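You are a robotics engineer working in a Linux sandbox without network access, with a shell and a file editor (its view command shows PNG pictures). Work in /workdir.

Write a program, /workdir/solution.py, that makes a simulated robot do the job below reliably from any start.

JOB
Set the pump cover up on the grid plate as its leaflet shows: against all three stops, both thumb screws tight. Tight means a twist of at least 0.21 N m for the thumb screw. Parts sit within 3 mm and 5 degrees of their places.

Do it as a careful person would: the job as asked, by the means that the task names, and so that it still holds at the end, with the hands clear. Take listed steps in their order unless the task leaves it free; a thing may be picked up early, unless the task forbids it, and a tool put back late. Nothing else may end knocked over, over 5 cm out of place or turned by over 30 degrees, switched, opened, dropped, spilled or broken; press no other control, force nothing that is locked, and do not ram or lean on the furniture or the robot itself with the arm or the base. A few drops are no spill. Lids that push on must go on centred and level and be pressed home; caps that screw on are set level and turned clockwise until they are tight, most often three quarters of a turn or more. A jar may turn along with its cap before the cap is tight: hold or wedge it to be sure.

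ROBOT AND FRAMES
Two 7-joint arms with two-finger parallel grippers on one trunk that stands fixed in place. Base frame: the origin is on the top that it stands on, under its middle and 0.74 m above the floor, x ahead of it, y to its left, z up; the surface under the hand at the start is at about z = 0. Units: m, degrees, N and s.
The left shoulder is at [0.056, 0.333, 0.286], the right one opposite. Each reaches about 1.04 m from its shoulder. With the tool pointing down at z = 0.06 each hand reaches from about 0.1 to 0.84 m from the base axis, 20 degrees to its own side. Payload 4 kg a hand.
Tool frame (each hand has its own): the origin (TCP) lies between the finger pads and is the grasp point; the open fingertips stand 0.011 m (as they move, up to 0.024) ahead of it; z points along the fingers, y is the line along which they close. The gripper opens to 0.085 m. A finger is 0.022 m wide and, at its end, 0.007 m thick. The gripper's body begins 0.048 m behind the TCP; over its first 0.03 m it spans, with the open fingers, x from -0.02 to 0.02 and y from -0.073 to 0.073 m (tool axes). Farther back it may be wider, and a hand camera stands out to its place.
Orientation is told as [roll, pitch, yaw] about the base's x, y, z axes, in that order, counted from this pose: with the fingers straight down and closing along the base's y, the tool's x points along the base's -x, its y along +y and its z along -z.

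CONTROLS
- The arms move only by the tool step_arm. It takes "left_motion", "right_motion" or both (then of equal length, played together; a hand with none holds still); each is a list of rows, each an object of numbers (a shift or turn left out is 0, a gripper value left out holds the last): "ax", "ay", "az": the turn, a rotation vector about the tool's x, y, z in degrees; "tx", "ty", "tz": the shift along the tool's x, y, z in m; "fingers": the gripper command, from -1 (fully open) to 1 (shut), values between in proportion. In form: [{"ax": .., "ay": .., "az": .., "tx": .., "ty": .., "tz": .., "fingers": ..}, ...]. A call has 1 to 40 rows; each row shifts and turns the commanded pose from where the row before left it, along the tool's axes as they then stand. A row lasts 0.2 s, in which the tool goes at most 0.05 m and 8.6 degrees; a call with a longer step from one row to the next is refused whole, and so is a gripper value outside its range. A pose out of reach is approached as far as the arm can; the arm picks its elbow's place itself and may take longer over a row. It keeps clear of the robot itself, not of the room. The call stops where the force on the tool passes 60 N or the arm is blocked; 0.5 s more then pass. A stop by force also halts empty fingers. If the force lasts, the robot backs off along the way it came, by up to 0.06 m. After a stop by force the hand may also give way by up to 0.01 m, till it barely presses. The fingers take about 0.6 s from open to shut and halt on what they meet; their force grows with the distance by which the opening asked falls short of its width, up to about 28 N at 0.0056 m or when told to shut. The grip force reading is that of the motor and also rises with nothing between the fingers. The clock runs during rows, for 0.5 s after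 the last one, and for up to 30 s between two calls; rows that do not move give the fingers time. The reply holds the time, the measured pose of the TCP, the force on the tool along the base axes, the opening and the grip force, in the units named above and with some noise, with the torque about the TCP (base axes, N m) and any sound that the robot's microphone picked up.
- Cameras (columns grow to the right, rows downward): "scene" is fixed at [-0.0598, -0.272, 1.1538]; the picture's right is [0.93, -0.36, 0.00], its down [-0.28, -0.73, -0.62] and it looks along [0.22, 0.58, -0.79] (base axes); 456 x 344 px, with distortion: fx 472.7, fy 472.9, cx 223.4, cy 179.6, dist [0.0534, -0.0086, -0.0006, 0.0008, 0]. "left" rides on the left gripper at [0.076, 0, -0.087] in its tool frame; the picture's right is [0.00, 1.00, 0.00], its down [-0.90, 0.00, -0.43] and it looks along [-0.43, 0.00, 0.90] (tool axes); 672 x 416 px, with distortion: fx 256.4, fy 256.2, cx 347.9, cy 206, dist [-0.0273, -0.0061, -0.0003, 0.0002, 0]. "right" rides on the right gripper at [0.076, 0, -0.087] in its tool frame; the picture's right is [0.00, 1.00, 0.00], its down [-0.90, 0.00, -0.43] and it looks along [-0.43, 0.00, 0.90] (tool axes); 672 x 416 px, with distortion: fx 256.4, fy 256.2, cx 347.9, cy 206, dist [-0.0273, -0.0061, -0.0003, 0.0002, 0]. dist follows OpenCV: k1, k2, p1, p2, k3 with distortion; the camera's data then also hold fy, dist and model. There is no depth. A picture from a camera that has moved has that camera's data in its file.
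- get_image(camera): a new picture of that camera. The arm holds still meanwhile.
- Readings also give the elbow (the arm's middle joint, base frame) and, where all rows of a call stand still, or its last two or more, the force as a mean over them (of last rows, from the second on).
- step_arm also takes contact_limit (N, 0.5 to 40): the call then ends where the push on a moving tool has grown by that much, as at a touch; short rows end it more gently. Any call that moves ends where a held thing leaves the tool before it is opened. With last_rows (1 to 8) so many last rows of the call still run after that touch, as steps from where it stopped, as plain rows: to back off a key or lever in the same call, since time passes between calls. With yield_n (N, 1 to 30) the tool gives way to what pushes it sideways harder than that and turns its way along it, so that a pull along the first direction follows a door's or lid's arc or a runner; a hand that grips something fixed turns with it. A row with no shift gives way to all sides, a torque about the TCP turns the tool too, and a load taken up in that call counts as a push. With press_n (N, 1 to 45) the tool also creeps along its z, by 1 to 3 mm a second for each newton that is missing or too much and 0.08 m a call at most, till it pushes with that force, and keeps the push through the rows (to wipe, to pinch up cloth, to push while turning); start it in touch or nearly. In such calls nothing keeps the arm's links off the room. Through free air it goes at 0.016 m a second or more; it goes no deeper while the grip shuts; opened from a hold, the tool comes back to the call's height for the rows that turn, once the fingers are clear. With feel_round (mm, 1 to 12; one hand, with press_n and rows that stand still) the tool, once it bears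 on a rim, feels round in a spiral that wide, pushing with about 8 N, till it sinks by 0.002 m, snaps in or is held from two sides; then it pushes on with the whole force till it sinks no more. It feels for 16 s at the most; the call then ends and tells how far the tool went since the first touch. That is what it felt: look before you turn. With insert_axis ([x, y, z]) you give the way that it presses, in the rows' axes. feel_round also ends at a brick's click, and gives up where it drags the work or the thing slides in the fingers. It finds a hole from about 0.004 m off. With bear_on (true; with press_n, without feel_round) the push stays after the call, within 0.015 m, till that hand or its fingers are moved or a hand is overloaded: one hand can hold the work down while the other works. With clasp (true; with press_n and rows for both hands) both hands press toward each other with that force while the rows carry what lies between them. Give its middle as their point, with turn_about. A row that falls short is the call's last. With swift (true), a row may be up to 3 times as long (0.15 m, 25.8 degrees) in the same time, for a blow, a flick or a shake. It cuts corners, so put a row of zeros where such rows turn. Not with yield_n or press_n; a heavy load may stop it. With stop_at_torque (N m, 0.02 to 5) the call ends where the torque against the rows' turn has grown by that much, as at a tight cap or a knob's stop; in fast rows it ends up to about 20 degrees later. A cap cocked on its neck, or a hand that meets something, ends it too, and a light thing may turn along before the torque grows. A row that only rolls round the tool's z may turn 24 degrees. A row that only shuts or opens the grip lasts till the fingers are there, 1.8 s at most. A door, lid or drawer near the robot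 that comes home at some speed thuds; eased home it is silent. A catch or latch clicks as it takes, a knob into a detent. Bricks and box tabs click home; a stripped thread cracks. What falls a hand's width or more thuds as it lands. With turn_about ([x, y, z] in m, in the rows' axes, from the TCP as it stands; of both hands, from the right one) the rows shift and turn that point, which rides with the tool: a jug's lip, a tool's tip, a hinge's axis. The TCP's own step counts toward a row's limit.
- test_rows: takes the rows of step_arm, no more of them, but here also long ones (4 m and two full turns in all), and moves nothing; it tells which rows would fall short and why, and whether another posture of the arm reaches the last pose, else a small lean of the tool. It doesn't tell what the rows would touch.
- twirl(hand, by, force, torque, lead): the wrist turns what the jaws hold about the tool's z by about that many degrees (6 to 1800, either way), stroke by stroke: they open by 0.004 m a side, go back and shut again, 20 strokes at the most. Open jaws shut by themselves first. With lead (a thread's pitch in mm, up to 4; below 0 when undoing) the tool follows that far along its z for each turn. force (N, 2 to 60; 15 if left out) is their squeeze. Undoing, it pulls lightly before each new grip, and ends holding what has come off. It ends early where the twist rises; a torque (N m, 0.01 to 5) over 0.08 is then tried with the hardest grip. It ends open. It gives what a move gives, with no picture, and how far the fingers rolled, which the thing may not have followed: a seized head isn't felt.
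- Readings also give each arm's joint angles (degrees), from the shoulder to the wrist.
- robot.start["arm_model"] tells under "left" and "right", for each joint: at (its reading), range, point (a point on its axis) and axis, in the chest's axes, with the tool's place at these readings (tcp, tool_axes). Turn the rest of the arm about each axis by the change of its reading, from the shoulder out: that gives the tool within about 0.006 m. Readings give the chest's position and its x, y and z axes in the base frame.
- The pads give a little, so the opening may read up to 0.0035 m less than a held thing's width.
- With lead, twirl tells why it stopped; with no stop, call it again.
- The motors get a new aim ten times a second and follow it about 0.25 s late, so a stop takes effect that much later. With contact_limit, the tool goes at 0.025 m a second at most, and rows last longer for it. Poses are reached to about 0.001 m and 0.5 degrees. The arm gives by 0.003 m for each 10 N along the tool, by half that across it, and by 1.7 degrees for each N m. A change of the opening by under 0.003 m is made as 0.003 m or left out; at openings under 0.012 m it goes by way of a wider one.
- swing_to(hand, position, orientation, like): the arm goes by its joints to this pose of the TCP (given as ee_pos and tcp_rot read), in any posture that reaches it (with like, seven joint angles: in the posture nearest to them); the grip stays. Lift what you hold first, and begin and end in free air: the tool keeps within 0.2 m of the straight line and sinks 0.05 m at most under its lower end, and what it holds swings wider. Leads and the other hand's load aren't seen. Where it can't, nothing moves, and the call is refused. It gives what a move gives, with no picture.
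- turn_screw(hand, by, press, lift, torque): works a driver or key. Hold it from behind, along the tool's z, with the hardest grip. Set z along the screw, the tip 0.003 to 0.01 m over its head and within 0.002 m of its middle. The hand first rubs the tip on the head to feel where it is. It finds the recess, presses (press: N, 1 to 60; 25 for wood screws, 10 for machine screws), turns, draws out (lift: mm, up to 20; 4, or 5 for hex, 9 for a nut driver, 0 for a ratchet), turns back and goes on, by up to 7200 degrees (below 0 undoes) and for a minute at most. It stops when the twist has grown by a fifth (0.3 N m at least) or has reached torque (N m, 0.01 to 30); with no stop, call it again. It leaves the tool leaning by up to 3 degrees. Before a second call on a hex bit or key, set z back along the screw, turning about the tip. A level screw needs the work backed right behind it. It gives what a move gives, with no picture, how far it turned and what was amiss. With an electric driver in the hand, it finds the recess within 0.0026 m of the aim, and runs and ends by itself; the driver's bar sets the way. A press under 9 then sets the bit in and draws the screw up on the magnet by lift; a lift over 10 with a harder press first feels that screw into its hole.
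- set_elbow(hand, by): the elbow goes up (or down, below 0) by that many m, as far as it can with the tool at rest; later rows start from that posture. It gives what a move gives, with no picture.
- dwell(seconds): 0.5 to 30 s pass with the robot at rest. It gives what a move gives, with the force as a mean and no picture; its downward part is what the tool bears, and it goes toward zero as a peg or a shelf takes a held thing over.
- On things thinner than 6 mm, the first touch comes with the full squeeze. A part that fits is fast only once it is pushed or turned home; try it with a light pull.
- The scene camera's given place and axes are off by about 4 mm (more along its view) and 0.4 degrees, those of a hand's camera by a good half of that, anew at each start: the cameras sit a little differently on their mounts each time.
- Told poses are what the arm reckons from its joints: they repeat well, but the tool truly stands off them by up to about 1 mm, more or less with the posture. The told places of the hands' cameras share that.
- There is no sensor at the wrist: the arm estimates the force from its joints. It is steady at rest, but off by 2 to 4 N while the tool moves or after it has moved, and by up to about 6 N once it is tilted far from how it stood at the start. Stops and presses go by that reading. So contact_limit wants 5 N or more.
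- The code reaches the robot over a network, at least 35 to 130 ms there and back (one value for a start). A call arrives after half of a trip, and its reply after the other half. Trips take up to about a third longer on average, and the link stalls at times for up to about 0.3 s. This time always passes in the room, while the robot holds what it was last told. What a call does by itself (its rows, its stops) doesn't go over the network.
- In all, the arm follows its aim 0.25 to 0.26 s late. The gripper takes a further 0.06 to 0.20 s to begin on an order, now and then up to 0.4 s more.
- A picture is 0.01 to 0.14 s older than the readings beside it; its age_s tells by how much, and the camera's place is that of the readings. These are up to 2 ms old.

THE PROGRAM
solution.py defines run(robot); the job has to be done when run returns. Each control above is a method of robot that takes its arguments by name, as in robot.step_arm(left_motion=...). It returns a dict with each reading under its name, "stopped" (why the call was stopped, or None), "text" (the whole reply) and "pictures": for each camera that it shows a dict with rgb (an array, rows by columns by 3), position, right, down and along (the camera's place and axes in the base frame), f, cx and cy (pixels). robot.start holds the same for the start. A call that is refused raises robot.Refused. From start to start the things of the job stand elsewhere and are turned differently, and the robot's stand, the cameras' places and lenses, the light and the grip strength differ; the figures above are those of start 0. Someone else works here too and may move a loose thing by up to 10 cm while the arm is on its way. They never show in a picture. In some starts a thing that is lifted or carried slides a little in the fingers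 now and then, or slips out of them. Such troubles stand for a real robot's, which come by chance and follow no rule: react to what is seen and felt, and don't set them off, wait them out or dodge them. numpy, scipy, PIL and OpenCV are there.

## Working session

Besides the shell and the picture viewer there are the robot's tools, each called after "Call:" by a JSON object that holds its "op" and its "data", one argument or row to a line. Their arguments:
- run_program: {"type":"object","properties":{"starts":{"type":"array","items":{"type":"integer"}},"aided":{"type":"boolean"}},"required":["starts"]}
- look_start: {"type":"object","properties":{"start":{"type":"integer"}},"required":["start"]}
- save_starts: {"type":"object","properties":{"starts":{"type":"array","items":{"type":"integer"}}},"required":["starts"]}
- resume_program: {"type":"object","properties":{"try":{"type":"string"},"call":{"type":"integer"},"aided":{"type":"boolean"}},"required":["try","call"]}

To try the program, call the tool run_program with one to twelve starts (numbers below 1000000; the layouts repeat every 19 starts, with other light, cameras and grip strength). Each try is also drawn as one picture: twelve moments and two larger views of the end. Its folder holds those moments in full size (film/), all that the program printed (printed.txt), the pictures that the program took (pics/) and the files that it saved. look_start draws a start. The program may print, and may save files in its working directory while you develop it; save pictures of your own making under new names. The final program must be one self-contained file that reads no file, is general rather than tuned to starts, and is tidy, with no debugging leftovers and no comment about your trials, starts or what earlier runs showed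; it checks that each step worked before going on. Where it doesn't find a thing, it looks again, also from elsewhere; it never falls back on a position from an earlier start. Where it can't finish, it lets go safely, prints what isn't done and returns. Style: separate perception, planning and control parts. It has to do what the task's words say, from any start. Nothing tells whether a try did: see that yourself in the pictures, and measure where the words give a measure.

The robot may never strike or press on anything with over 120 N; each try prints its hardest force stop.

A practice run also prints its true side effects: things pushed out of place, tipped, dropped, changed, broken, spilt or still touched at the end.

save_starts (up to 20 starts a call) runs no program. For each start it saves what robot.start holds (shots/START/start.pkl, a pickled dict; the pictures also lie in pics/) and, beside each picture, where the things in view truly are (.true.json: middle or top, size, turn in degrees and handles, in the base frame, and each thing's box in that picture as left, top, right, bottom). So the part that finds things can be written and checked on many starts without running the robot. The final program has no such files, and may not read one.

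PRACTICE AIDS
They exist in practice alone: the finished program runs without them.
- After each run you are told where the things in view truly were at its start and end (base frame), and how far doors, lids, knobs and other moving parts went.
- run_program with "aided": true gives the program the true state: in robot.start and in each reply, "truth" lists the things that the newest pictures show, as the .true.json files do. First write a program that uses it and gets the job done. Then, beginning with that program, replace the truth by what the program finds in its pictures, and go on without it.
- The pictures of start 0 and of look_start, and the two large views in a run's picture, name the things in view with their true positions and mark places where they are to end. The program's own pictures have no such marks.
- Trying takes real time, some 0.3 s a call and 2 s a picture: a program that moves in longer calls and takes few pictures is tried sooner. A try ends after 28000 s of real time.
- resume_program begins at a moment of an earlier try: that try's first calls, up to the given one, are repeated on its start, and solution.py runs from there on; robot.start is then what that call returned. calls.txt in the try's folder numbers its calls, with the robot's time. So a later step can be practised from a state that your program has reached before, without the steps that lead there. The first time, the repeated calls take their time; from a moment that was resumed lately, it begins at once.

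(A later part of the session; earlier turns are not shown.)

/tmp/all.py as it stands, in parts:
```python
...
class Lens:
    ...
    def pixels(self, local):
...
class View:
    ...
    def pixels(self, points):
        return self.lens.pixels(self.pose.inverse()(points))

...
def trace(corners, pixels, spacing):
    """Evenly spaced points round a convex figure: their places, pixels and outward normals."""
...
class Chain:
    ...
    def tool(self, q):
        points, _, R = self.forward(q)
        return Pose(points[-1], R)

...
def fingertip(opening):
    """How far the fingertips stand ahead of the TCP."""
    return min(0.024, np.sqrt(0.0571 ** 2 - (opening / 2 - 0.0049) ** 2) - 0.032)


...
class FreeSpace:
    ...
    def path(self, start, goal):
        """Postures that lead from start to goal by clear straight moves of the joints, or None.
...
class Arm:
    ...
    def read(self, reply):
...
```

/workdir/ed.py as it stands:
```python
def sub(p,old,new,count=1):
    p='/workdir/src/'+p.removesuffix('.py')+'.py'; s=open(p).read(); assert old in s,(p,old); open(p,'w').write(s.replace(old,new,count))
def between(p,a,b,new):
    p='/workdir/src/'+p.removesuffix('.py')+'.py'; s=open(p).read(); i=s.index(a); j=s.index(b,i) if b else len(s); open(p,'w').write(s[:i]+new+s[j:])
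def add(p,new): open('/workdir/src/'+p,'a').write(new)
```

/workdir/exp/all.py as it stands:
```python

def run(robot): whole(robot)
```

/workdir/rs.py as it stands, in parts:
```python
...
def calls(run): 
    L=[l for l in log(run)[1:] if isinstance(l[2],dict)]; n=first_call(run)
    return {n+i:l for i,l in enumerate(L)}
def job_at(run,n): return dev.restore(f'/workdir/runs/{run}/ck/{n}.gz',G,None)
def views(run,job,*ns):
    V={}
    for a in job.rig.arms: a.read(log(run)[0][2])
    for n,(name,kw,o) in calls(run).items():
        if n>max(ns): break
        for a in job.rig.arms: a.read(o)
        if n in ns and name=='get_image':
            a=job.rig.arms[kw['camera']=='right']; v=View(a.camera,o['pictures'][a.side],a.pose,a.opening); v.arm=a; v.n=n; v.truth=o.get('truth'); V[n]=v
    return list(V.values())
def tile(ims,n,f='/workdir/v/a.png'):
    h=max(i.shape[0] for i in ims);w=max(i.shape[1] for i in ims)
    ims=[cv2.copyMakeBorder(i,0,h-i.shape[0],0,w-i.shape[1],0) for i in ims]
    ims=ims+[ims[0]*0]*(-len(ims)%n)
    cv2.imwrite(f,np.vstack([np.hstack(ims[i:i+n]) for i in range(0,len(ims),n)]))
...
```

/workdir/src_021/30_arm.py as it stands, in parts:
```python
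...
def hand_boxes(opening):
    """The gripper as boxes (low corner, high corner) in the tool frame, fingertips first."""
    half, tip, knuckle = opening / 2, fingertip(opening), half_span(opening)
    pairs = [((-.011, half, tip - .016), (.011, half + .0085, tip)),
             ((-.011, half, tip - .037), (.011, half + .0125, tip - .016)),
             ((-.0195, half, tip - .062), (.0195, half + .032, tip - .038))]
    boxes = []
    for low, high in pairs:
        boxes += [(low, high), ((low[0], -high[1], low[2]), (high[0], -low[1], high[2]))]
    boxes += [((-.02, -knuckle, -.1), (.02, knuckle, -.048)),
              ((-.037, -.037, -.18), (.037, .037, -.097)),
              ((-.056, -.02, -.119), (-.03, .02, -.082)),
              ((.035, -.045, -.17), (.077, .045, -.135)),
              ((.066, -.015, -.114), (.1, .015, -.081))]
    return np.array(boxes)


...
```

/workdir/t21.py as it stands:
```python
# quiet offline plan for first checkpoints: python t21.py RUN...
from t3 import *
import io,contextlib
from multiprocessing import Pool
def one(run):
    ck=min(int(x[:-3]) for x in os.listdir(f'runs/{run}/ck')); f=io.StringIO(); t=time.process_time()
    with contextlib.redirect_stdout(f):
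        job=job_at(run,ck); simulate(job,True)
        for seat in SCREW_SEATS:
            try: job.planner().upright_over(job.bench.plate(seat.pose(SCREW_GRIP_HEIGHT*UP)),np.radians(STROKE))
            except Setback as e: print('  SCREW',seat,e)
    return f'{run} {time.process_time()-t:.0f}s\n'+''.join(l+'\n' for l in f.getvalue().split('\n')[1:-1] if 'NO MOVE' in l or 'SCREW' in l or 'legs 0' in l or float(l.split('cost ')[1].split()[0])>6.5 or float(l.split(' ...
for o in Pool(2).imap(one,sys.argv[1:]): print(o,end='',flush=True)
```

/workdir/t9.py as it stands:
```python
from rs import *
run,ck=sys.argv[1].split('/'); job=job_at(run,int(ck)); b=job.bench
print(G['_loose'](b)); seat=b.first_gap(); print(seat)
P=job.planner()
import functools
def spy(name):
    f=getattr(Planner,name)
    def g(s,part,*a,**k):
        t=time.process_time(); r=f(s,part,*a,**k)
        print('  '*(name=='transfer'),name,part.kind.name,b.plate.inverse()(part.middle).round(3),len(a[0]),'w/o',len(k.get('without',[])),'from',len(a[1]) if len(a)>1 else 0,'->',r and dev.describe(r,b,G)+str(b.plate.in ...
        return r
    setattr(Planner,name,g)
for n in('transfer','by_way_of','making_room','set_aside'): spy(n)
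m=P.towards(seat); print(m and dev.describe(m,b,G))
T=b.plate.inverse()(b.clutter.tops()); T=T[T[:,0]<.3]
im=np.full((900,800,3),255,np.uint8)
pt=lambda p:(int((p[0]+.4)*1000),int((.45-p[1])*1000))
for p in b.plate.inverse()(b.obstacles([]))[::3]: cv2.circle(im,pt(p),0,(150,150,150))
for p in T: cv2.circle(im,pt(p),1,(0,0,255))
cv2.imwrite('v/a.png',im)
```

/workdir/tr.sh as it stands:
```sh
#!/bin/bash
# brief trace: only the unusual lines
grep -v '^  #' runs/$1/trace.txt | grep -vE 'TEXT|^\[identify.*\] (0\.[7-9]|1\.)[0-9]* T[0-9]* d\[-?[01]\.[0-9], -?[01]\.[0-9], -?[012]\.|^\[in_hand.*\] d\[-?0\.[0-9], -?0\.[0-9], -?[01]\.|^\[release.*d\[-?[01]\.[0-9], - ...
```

View /workdir/v/a.png

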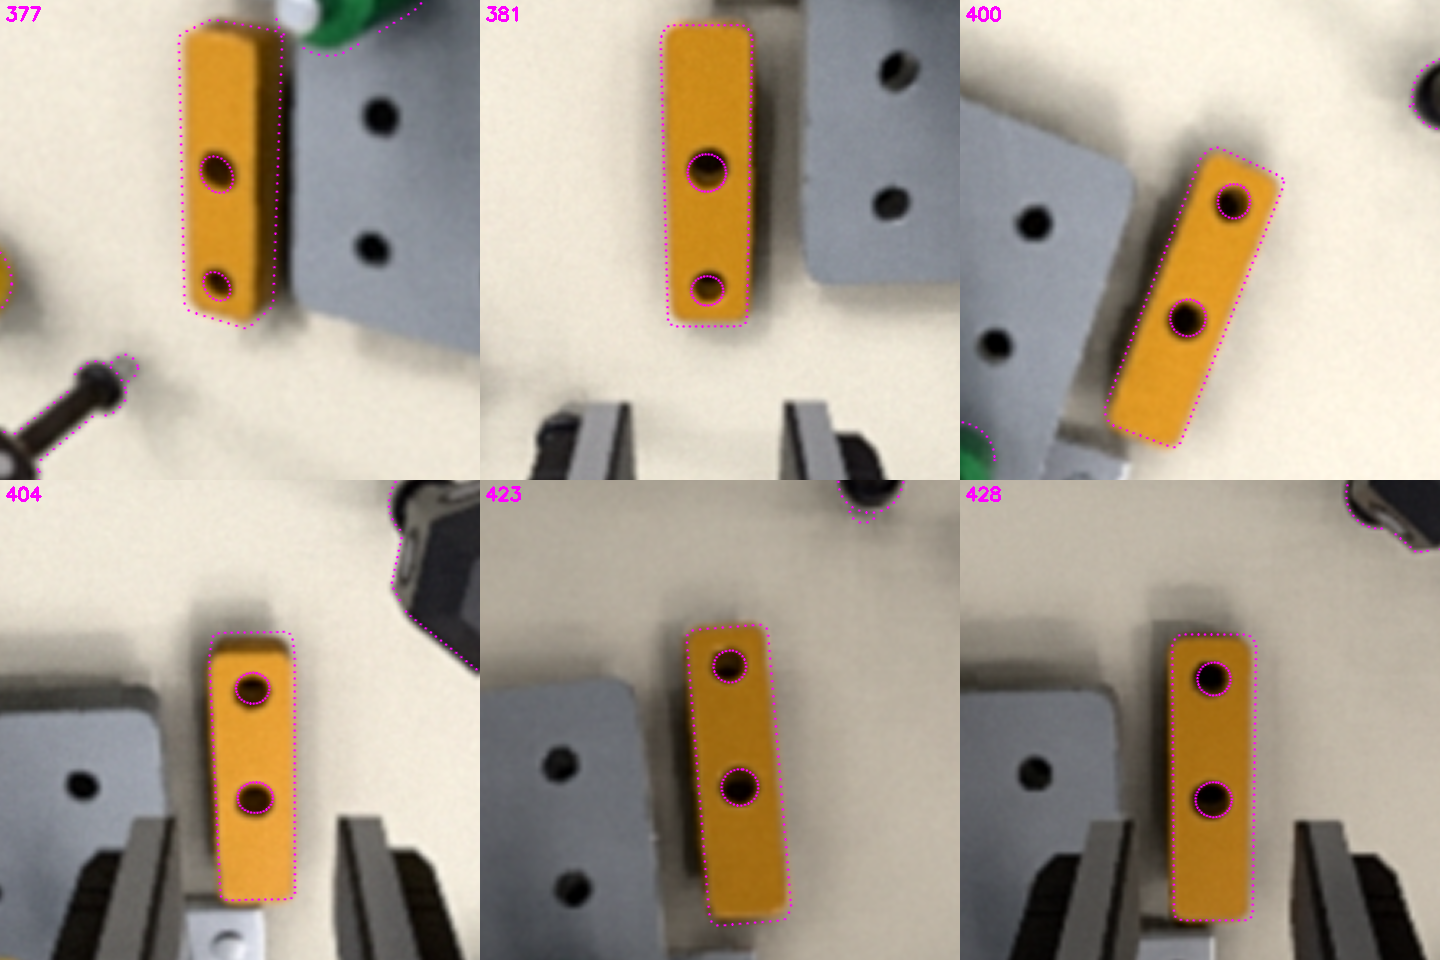

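```bash
cd /workdir; cat > t35.py <<'EOF'
from rs import *
run='021_start56'; job=job_at(run,375)
V=views(run,job,413,428,390,381)
ims=[]
for v in V:
    o=v.arm.opening if 0 else None
    L=calls(run)[v.n][2]; o=L[v.arm.side+'_opening']; print(v.n,o)
    half,tip=o/2,fingertip(o)
    c=v.tool([0.005,half+.006,tip-.012]); p=v.pixels(c); k=10; size=700
    M=np.array([[k,0,size/2-k*p[0]],[0,k,size/2-k*p[1]]])
    im=cv2.warpAffine(v.rgb[:,:,::-1],M,(size,size),flags=cv2.INTER_CUBIC); im=(255*(im/255.)**.6).astype(np.uint8)
    for x,col in((.011,(255,0,255)),(.0065,(0,255,0))):
        for dz in (0,.005,.010,.016,.025,.037):
            for dy in (0,.007,.0125):
                q=M@[*v.pixels(v.tool([x,half+dy,tip-dz])),1]; cv2.circle(im,tuple(int(a) for a in q),3,col,-1)
    ims.append(im)
tile(ims,2)
EOF
OMP_NUM_THREADS=1 python t35.py
```

```text
Traceback (most recent call last):
  File "/workdir/t35.py", line 7, in <module>
    L=calls(run)[v.n][2]; o=L[v.arm.side+'_opening']; print(v.n,o)
                            ~^^^^^^^^^^^^^^^^^^^^^^^
KeyError: 'right_opening'
```

View /workdir/v/a.png

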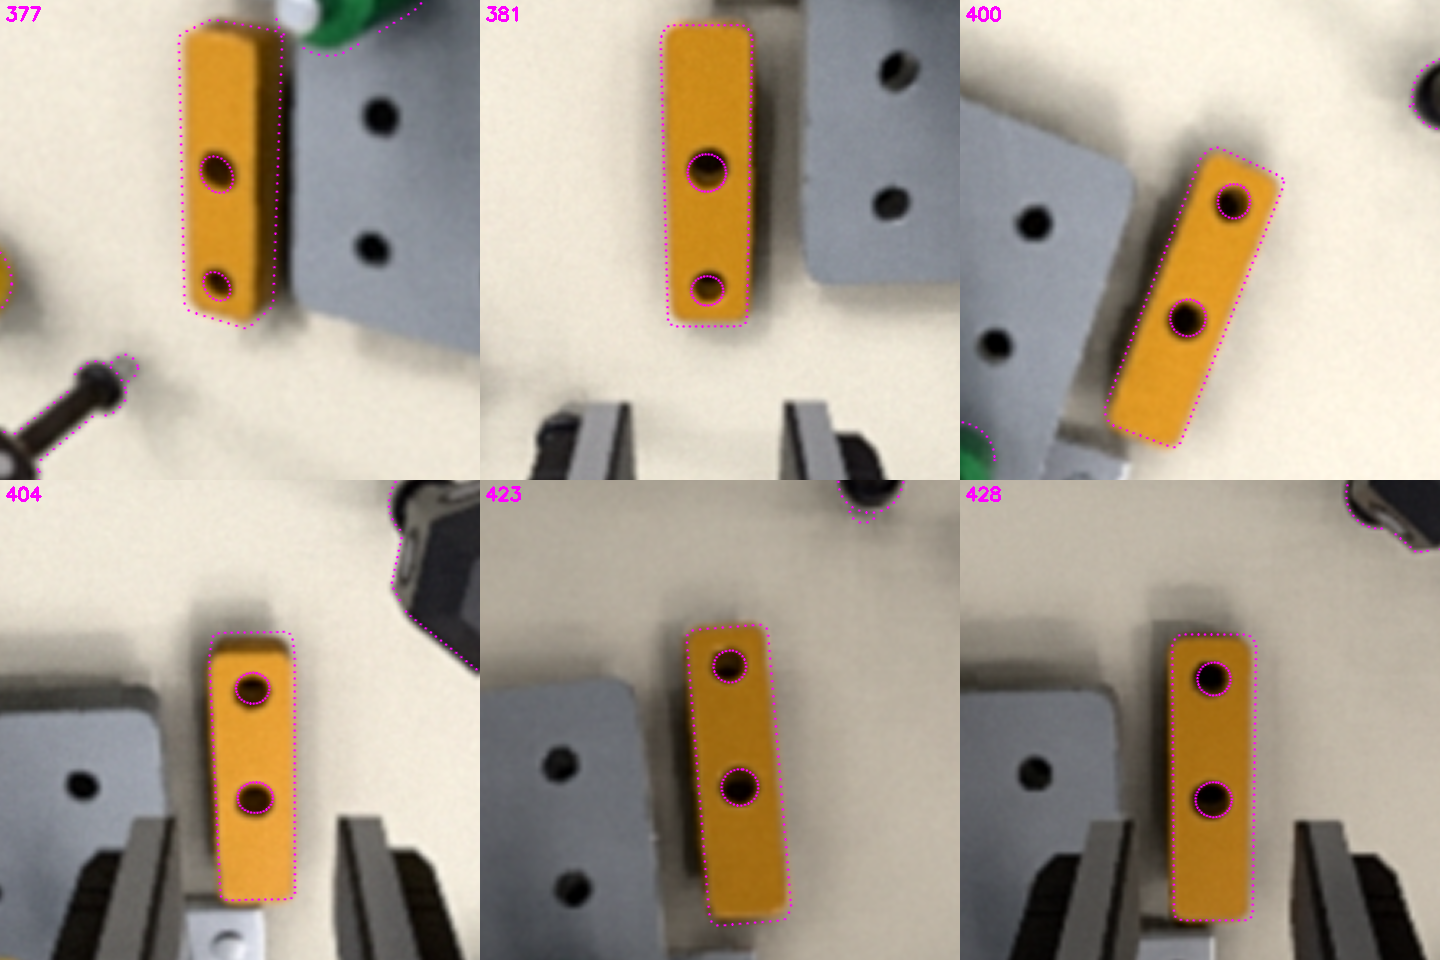

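```bash
cd /workdir; sed -i 's/v.truth=o.get/v.o=a.opening; v.truth=o.get/' rs.py; sed -i "s/    L=calls.*/    o=v.o; print(v.n,o)/" t35.py; OMP_NUM_THREADS=1 python t35.py
```

```text
381 0.0245
390 0.085
413 0.0853
428 0.0245
```

View /workdir/v/a.png

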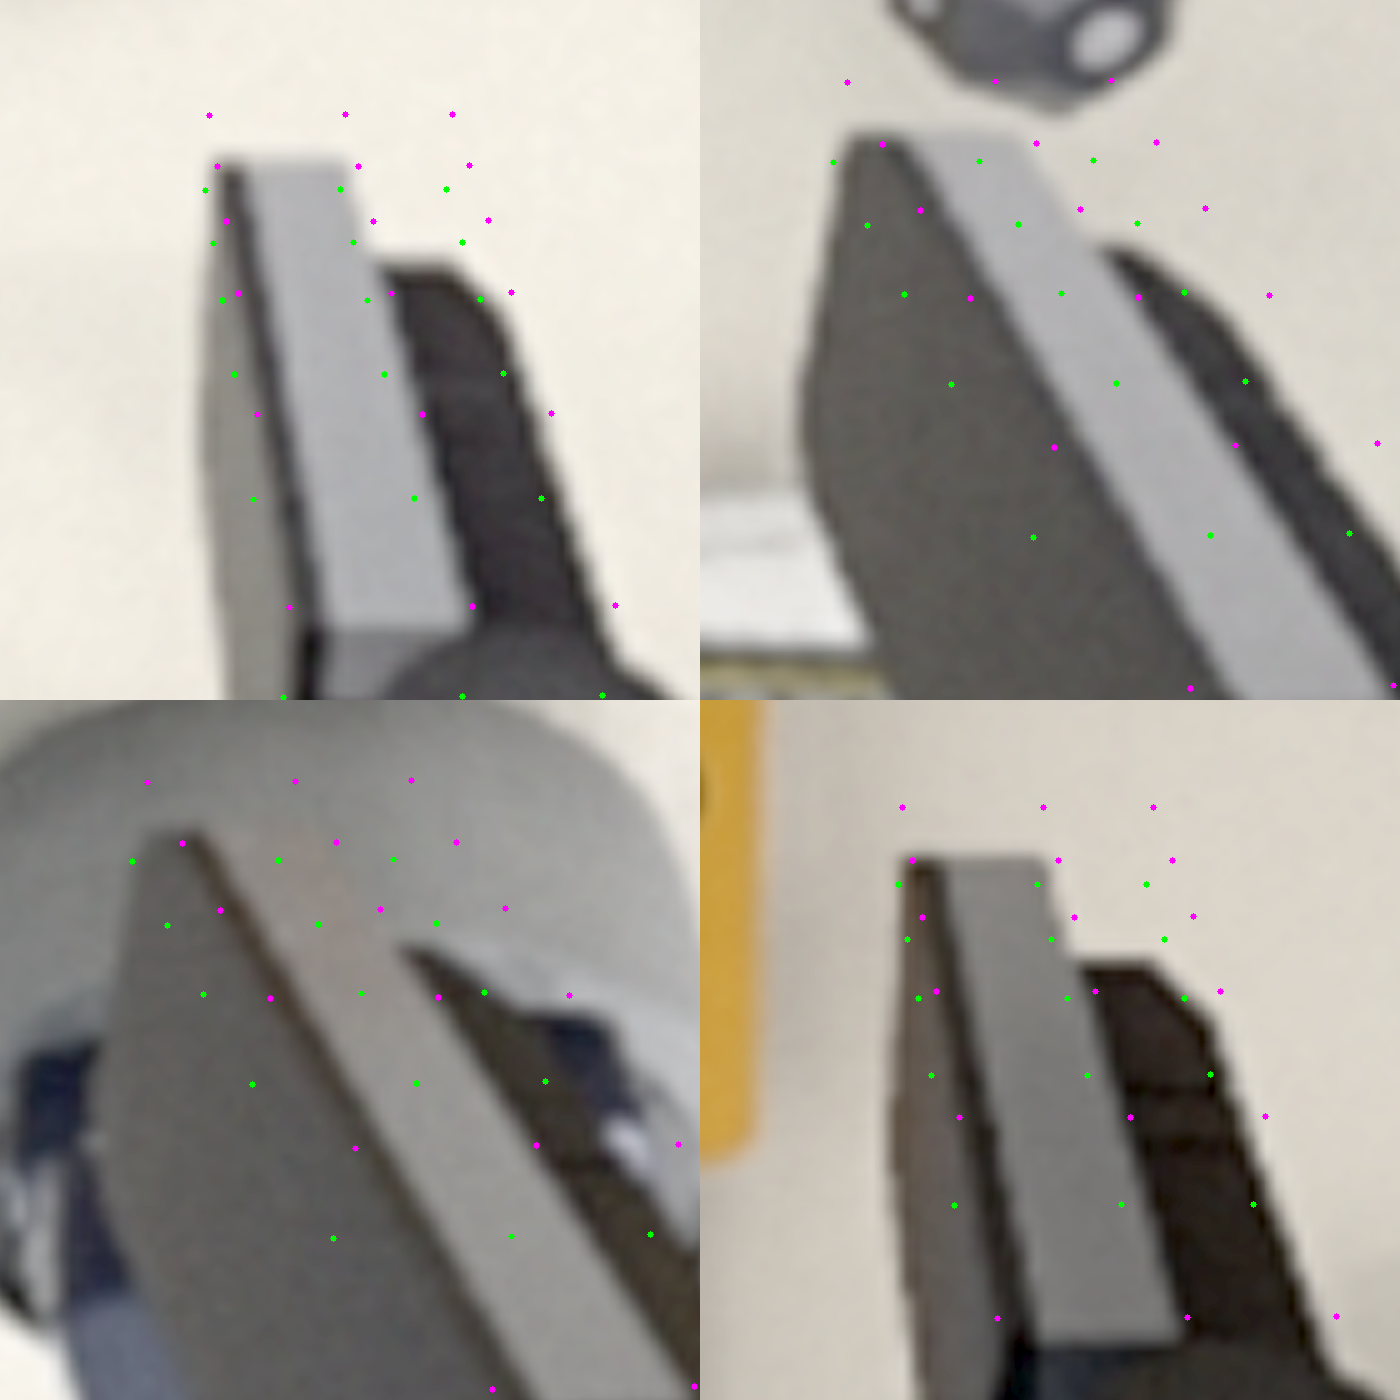

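```bash
cd /workdir; cat > /tmp/e1.py <<'EOF'
from ed import *
sub('30_arm','''    pairs = [((-.011, half, tip - .016), (.011, half + .0085, tip)),
             ((-.011, half, tip - .037), (.011, half + .0125, tip - .016)),
''','''    pairs = [((-.011, half, tip - .037), (.011, half + .008, tip)),
             ((-.008, half + .008, tip - .037), (.008, half + .0128, tip - .0065)),
''')
EOF
PYTHONPATH=. python /tmp/e1.py; grep -n "hand_boxes\|hand_skin" src/*.py; python - <<'EOF'
import os,re,glob
best={}
for d in sorted(glob.glob('/workdir/runs/0[12]*_start*')):
    n=int(d.split('start')[1]); 
    if os.path.isdir(d+'/ck') and len(os.listdir(d+'/ck'))>10 and int(os.path.basename(d)[:3])>=14 and 'take_stock' in open(d+'/trace.txt').read()[:9000]: best[n%19]=os.path.basename(d)
print(sorted(best.items())); open('/workdir/layouts.txt','w').write(' '.join(best[k] for k in sorted(best)))
EOF
cat t3.py
```

```text
src/20_view.py:69:            hand = self.lens.cover(into(box_skin(*box, 0.01)) for box in hand_boxes(key * 0.002)[:7])
src/30_arm.py:128:def hand_boxes(opening):
src/30_arm.py:146:def hand_skin(opening, coarseness=1):
src/30_arm.py:149:    for i, box in enumerate(hand_boxes(opening)):
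src/36_holds.py:125:        points, gaps = hand_skin(width + 2 * self.TIGHT, coarseness)
[(0, '021_start38'), (1, '020_start20'), (2, '021_start40'), (3, '020_start22'), (4, '020_start23'), (5, '019_start24'), (6, '021_start44'), (7, '021_start45'), (8, '016_start27'), (9, '021_start47'), (10, '019_start29'), (11, '021_start49'), (12, '021_start50'), (13, '019_start32'), (14, '020_start33'), (15, '016_start15'), (16, '019_start16'), (17, '019_start17'), (18, '021_start56')]
# offline planning test from a checkpoint: python t3.py RUN CK
from rs import *
def simulate(job,quiet=False):
    b=job.bench; rig=job.rig; rig.parking={}
    for a in rig.arms:
        q=parking_postures(rig.space(a),a.posture)[0]; a.posture=q; rig.parking[a]=q
    print('park',[np.degrees(a.posture).round() for a in rig.arms])
    for seat in LEAFLET:
        for k in range(5):
            if b.part_in(seat): break
            t=time.process_time(); m=job.planner().towards(seat)
            if m is None:
                print('  NO MOVE',seat,f'{time.process_time()-t:.1f}s',[(b.plate.inverse()(p.middle).round(3),round(tilt_of(p.pose))) for p in b.loose() if p.kind is seat.kind])
                for p in b.loose():
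                    if p.kind is seat.kind: p.pose=b.plate*seat.pose; break
                break
            o=rig.other(m.arm); o.posture=rig.parking[o]
            sp=job.rig.work_space(m.arm); P=sp.path(m.pick.posture,m.place.posture)
            st=-1
            if P:
                R=[m.pick.posture,*P]; st=straying(m.arm.chain.forward(np.concatenate([np.linspace(a,c,15) for a,c in zip(R,R[1:])]))[0][:,-1])
            if not quiet or m.cost>6.5 or m.goal.seat is not seat or not 0<st<.08: print('  ',dev.describe(m,b,G),f'{time.process_time()-t:.1f}s legs {len(P or [])} stray {st:.2f} dq {np.degrees(np.abs(m.pick.posture-m.place.posture).max()):.0f}')
            m.part.pose=m.place.part_pose; m.arm.posture=m.place.posture
if __name__=='__main__':
    for r in sys.argv[1:]:
        run,ck=r.split('/'); print(r); simulate(job_at(run,int(ck)))
```

```bash
cd /workdir; OMP_NUM_THREADS=1 timeout 575 python t21.py $(cat layouts.txt) | cut -c1-130
```

```text
021_start38 38s
020_start20 42s
   l rest (-0.162,-0.036) T180 -> bench w20 lean -30/60 gap 2.5/7.5 cost 13.3 6.8s legs 3 stray 0.27 dq 149
   l rest (0.130,-0.170) T90 -> (1, 0) w20 lean -30/60 gap 8.0/8.0 cost 7.3 1.4s legs 2 stray 0.02 dq 163
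   r thumb screw (0.142,-0.048) T80 -> (-2, 0) w28 lean -24/60 gap 2.0/8.0 cost 7.7 2.7s legs 1 stray 0.02 dq 141
021_start40 35s
020_start22 18s
020_start23 21s
019_start24 21s
021_start44 65s
   l rest (-0.081,0.133) T180 -> bench w20 lean -30/60 gap 6.0/3.3 cost 7.0 21.2s legs 1 stray 0.01 dq 147
   l heel post (0.117,0.103) T90 -> (-3, 0) w18 lean -30/60 gap 2.0/8.0 cost 8.5 1.4s legs 2 stray 0.03 dq 118
   r heel post (0.190,0.136) T90 -> (3, 0) w18 lean 45/-45 gap 3.5/8.0 cost 8.2 0.6s legs 1 stray 0.01 dq 174
021_start45 21s
016_start27 39s
   l thumb screw (0.293,-0.018) T80 -> bench w12 lean 10/10 gap 5.0/8.0 cost 7.0 6.4s legs 1 stray 0.01 dq 30
021_start47 51s
   l thumb screw (0.302,0.020) T80 -> bench w28 lean -15/-5 gap 2.0/8.0 cost 7.8 13.1s legs 1 stray 0.10 dq 98
   r thumb screw (0.148,-0.032) T80 -> bench w12 lean 18/61 gap 6.2/8.0 cost 9.0 6.4s legs 2 stray 0.04 dq 87
019_start29 20s
   r thumb screw (0.163,-0.034) T80 -> (2, 0) w28 lean 24/-60 gap 2.0/8.0 cost 8.0 0.7s legs 1 stray 0.02 dq 73
021_start49 44s
  NO MOVE rest at hole (1, 0) 0.0s []
   l thumb screw (0.157,-0.021) T80 -> bench w12 lean -31/-18 gap 2.0/8.0 cost 12.1 6.0s legs 1 stray 0.01 dq 36
021_start50 38s
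   l rest (-0.161,-0.030) T180 -> bench w7 lean 30/30 gap 8.0/8.0 cost 7.0 7.8s legs 1 stray 0.03 dq 52
   l rest (-0.170,-0.250) T180 -> bench w20 lean 60/-30 gap 8.0/8.0 cost 10.6 12.1s legs 2 stray 0.01 dq 156
   l rest (-0.170,-0.180) T90 -> (1, 0) w20 lean 45/-45 gap 8.0/8.0 cost 8.3 0.9s legs 2 stray 0.04 dq 186
   l tower (0.194,-0.130) T84 -> (3, 2) w26 lean 36/-60 gap 3.5/8.0 cost 7.0 1.1s legs 1 stray 0.06 dq 66
019_start32 22s
020_start33 20s
016_start15 42s
   l strap (-0.040,0.090) T48 -> bench w72 lean 33/-15 gap 5.5/8.0 cost 6.6 4.2s legs 2 stray 0.03 dq 49
019_start16 79s
  NO MOVE stop at hole (1, 2) 9.3s [(array([-0.13 ,  0.031, -0.008]), 90)]
  NO MOVE tower at hole (3, 2) 0.8s [(array([-0.154,  0.069, -0.001]), 84)]
019_start17 28s
   r rest (0.036,-0.148) T90 -> (1, 0) w20 lean 45/-45 gap 8.0/4.2 cost 7.1 0.8s legs 2 stray 0.02 dq 108
021_start56 75s
   r strap (-0.340,0.164) T0 -> bench w72 lean -30/-30 gap 8.0/8.0 cost 7.6 2.0s legs 1 stray 0.04 dq 83
```

```bash
cd /workdir; ./tr.sh 019_start16 150 | grep " > \|PRINT\|sighted"; ./tr.sh 021_start49 400 | head -8; ls runs/019_start16/ck | tr '\n' ' '; OMP_NUM_THREADS=1 python t9.py 019_start16/$(ls runs/019_start16/ck | sed 's/.gz//' | sort -n | sed -n 6p) | cut -c1-200
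```

```text
43 > l rest (-0.299,0.150) T0 -> (-1,1) w20 lean -0/0 gap 8.0/8.0 cost 2.1
64 > l rest (-0.242,0.161) T0 -> (-1,-1) w20 lean 0/0 gap 8.0/8.0 cost 1.8
90 > r rest (-0.109,-0.121) T0 -> (1,0) w20 lean -0/0 gap 8.0/8.0 cost 1.6
114 > r stop (-0.120,-0.218) T0 -> (-2,1) w16 lean -15/-15 gap 8.0/8.0 cost 2.2
138 > NONE
167 > r stop (-0.144,0.015) T0 -> (-1,2) w16 lean 0/0 gap 8.0/6.7 cost 1.9
190 > r stop (-0.130,0.032) T90 -> bench w16 lean 0/0 gap 2.0/8.0 cost 5.9
214 > r stop (-0.031,0.140) T90 -> (1,2) w16 lean -30/60 gap 8.0/8.0 cost 5.6
243 > l heel post (0.216,-0.094) T0 -> (-3,0) w18 lean -0/0 gap 8.0/8.0 cost 2.0
267 > r heel post (0.014,-0.097) T0 -> (3,0) w18 lean -0/0 gap 6.0/8.0 cost 1.9
PRINT Setback: the heel post is not in the fingers as it should be.
294 > r heel post (0.014,-0.097) T0 -> (3,0) w18 lean -0/0 gap 7.0/8.0 cost 2.0
329 > l cover (0.082,0.145) T0 -> (0,0) w34 lean -0/0 gap 8.0/8.0 cost 1.7
354 > r strap (-0.118,0.138) T0 -> (-2,0) w20 lean -0/0 gap 8.0/4.0 cost 2.7
376 > r strap (-0.034,-0.122) T0 -> (2,0) w20 lean -0/0 gap 8.0/7.8 cost 2.7
408 > r thumb screw (0.266,0.087) T0 -> (-2,0) w28 lean 0/0 gap 8.0/8.0 cost 1.4
441 > l thumb screw (0.127,-0.183) T80 -> (2,0) w28 lean 24/-60 gap 8.0/8.0 cost 6.0
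522 > r tower (0.054,-0.116) T0 -> (-3,2) w26 lean -0/0 gap 8.0/8.0 cost 1.4
543 > r tower (0.351,0.010) T84 -> (3,2) w26 lean -39/45 gap 6.5/8.0 cost 4.1
[sighted 29.4s] NONE
586 > r tower (-0.153,0.070) T106 -> bench w10 lean 39/51 gap 3.0/8.0 cost 9.2
[sighted 2.2s] r tower (-0.153,0.070) T106 -> bench w10 lean 38/51 gap 3.0/8.0 cost 7.9
PRINT Setback: a tower did not stay where it was put.
630 > l tower (0.200,-0.091) T84 -> (3,2) w30 lean -24/60 gap 8.0/8.0 cost 5.1
PRINT The pump cover is set up.
[take_stock 31.0s] 23 views,2 holders; rest [-312,26,8]; rest [-58,-137,7]; stop [-150,-37,17]; stop [-102,-189,16]; stop [-301,-13,-8] T90;  post [159,113,12];  post [208,132,12]; cover [-7,155,-8]; strap [-211,156,-10]; strap [-119,180,-10]; screw [157,-21,-1] T80; screw [248,10,49]; tower [208,-110,44]; tower [127,-49,44] T0 missing ['rest']
57 > r rest (-0.058,-0.137) T0 -> (-1,1) w20 lean -0/0 gap 8.0/8.0 cost 1.5
81 > r rest (-0.312,0.026) T0 -> (-1,-1) w20 lean -30/-30 gap 8.0/8.0 cost 3.2
106 > NONE
[take_stock 25.7s] 13 views,2 holders missing []
142 > l rest (-0.304,-0.194) T0 -> bench w20 lean 60/-30 gap 6.5/8.0 cost 11.0
[sighted 3.2s] l rest (-0.305,-0.194) T0 -> bench w20 lean 60/-30 gap 6.0/8.0 cost 8.3
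170 > r rest (0.099,0.139) T90 -> (1,0) w20 lean -30/60 gap 8.0/8.0 cost 5.9
114.gz 138.gz 167.gz 190.gz 214.gz 243.gz 267.gz 294.gz 319.gz 329.gz 354.gz 376.gz 399.gz 408.gz 43.gz 430.gz 441.gz 468.gz 513.gz 522.gz 543.gz 586.gz 630.gz 64.gz 659.gz 90.gz stop [-130, 32, -8] T90; stop [-144, 15, 16] T0;  post [216, -94, 12] T0;  post [14, -97, 11] T0; cover [82, 145, -8] T0; strap [-34, -122, -10] T0; strap [-118, 138, -10] T0; screw [127, -183, -1] T8
stop at hole (-1, 2)
   transfer stop [-0.144  0.015  0.016] 1 w/o 0 from 0 -> r stop (-0.144,0.015) T0 -> (-1, 2) w16 lean 0/0 gap 8.0/6.7 cost 1.9[-0.03   0.06  -0.013] 1.5s
   transfer stop [-0.13   0.032 -0.008] 1 w/o 0 from 0 -> None 0.4s
r stop (-0.144,0.015) T0 -> (-1, 2) w16 lean 0/0 gap 8.0/6.7 cost 1.9
```

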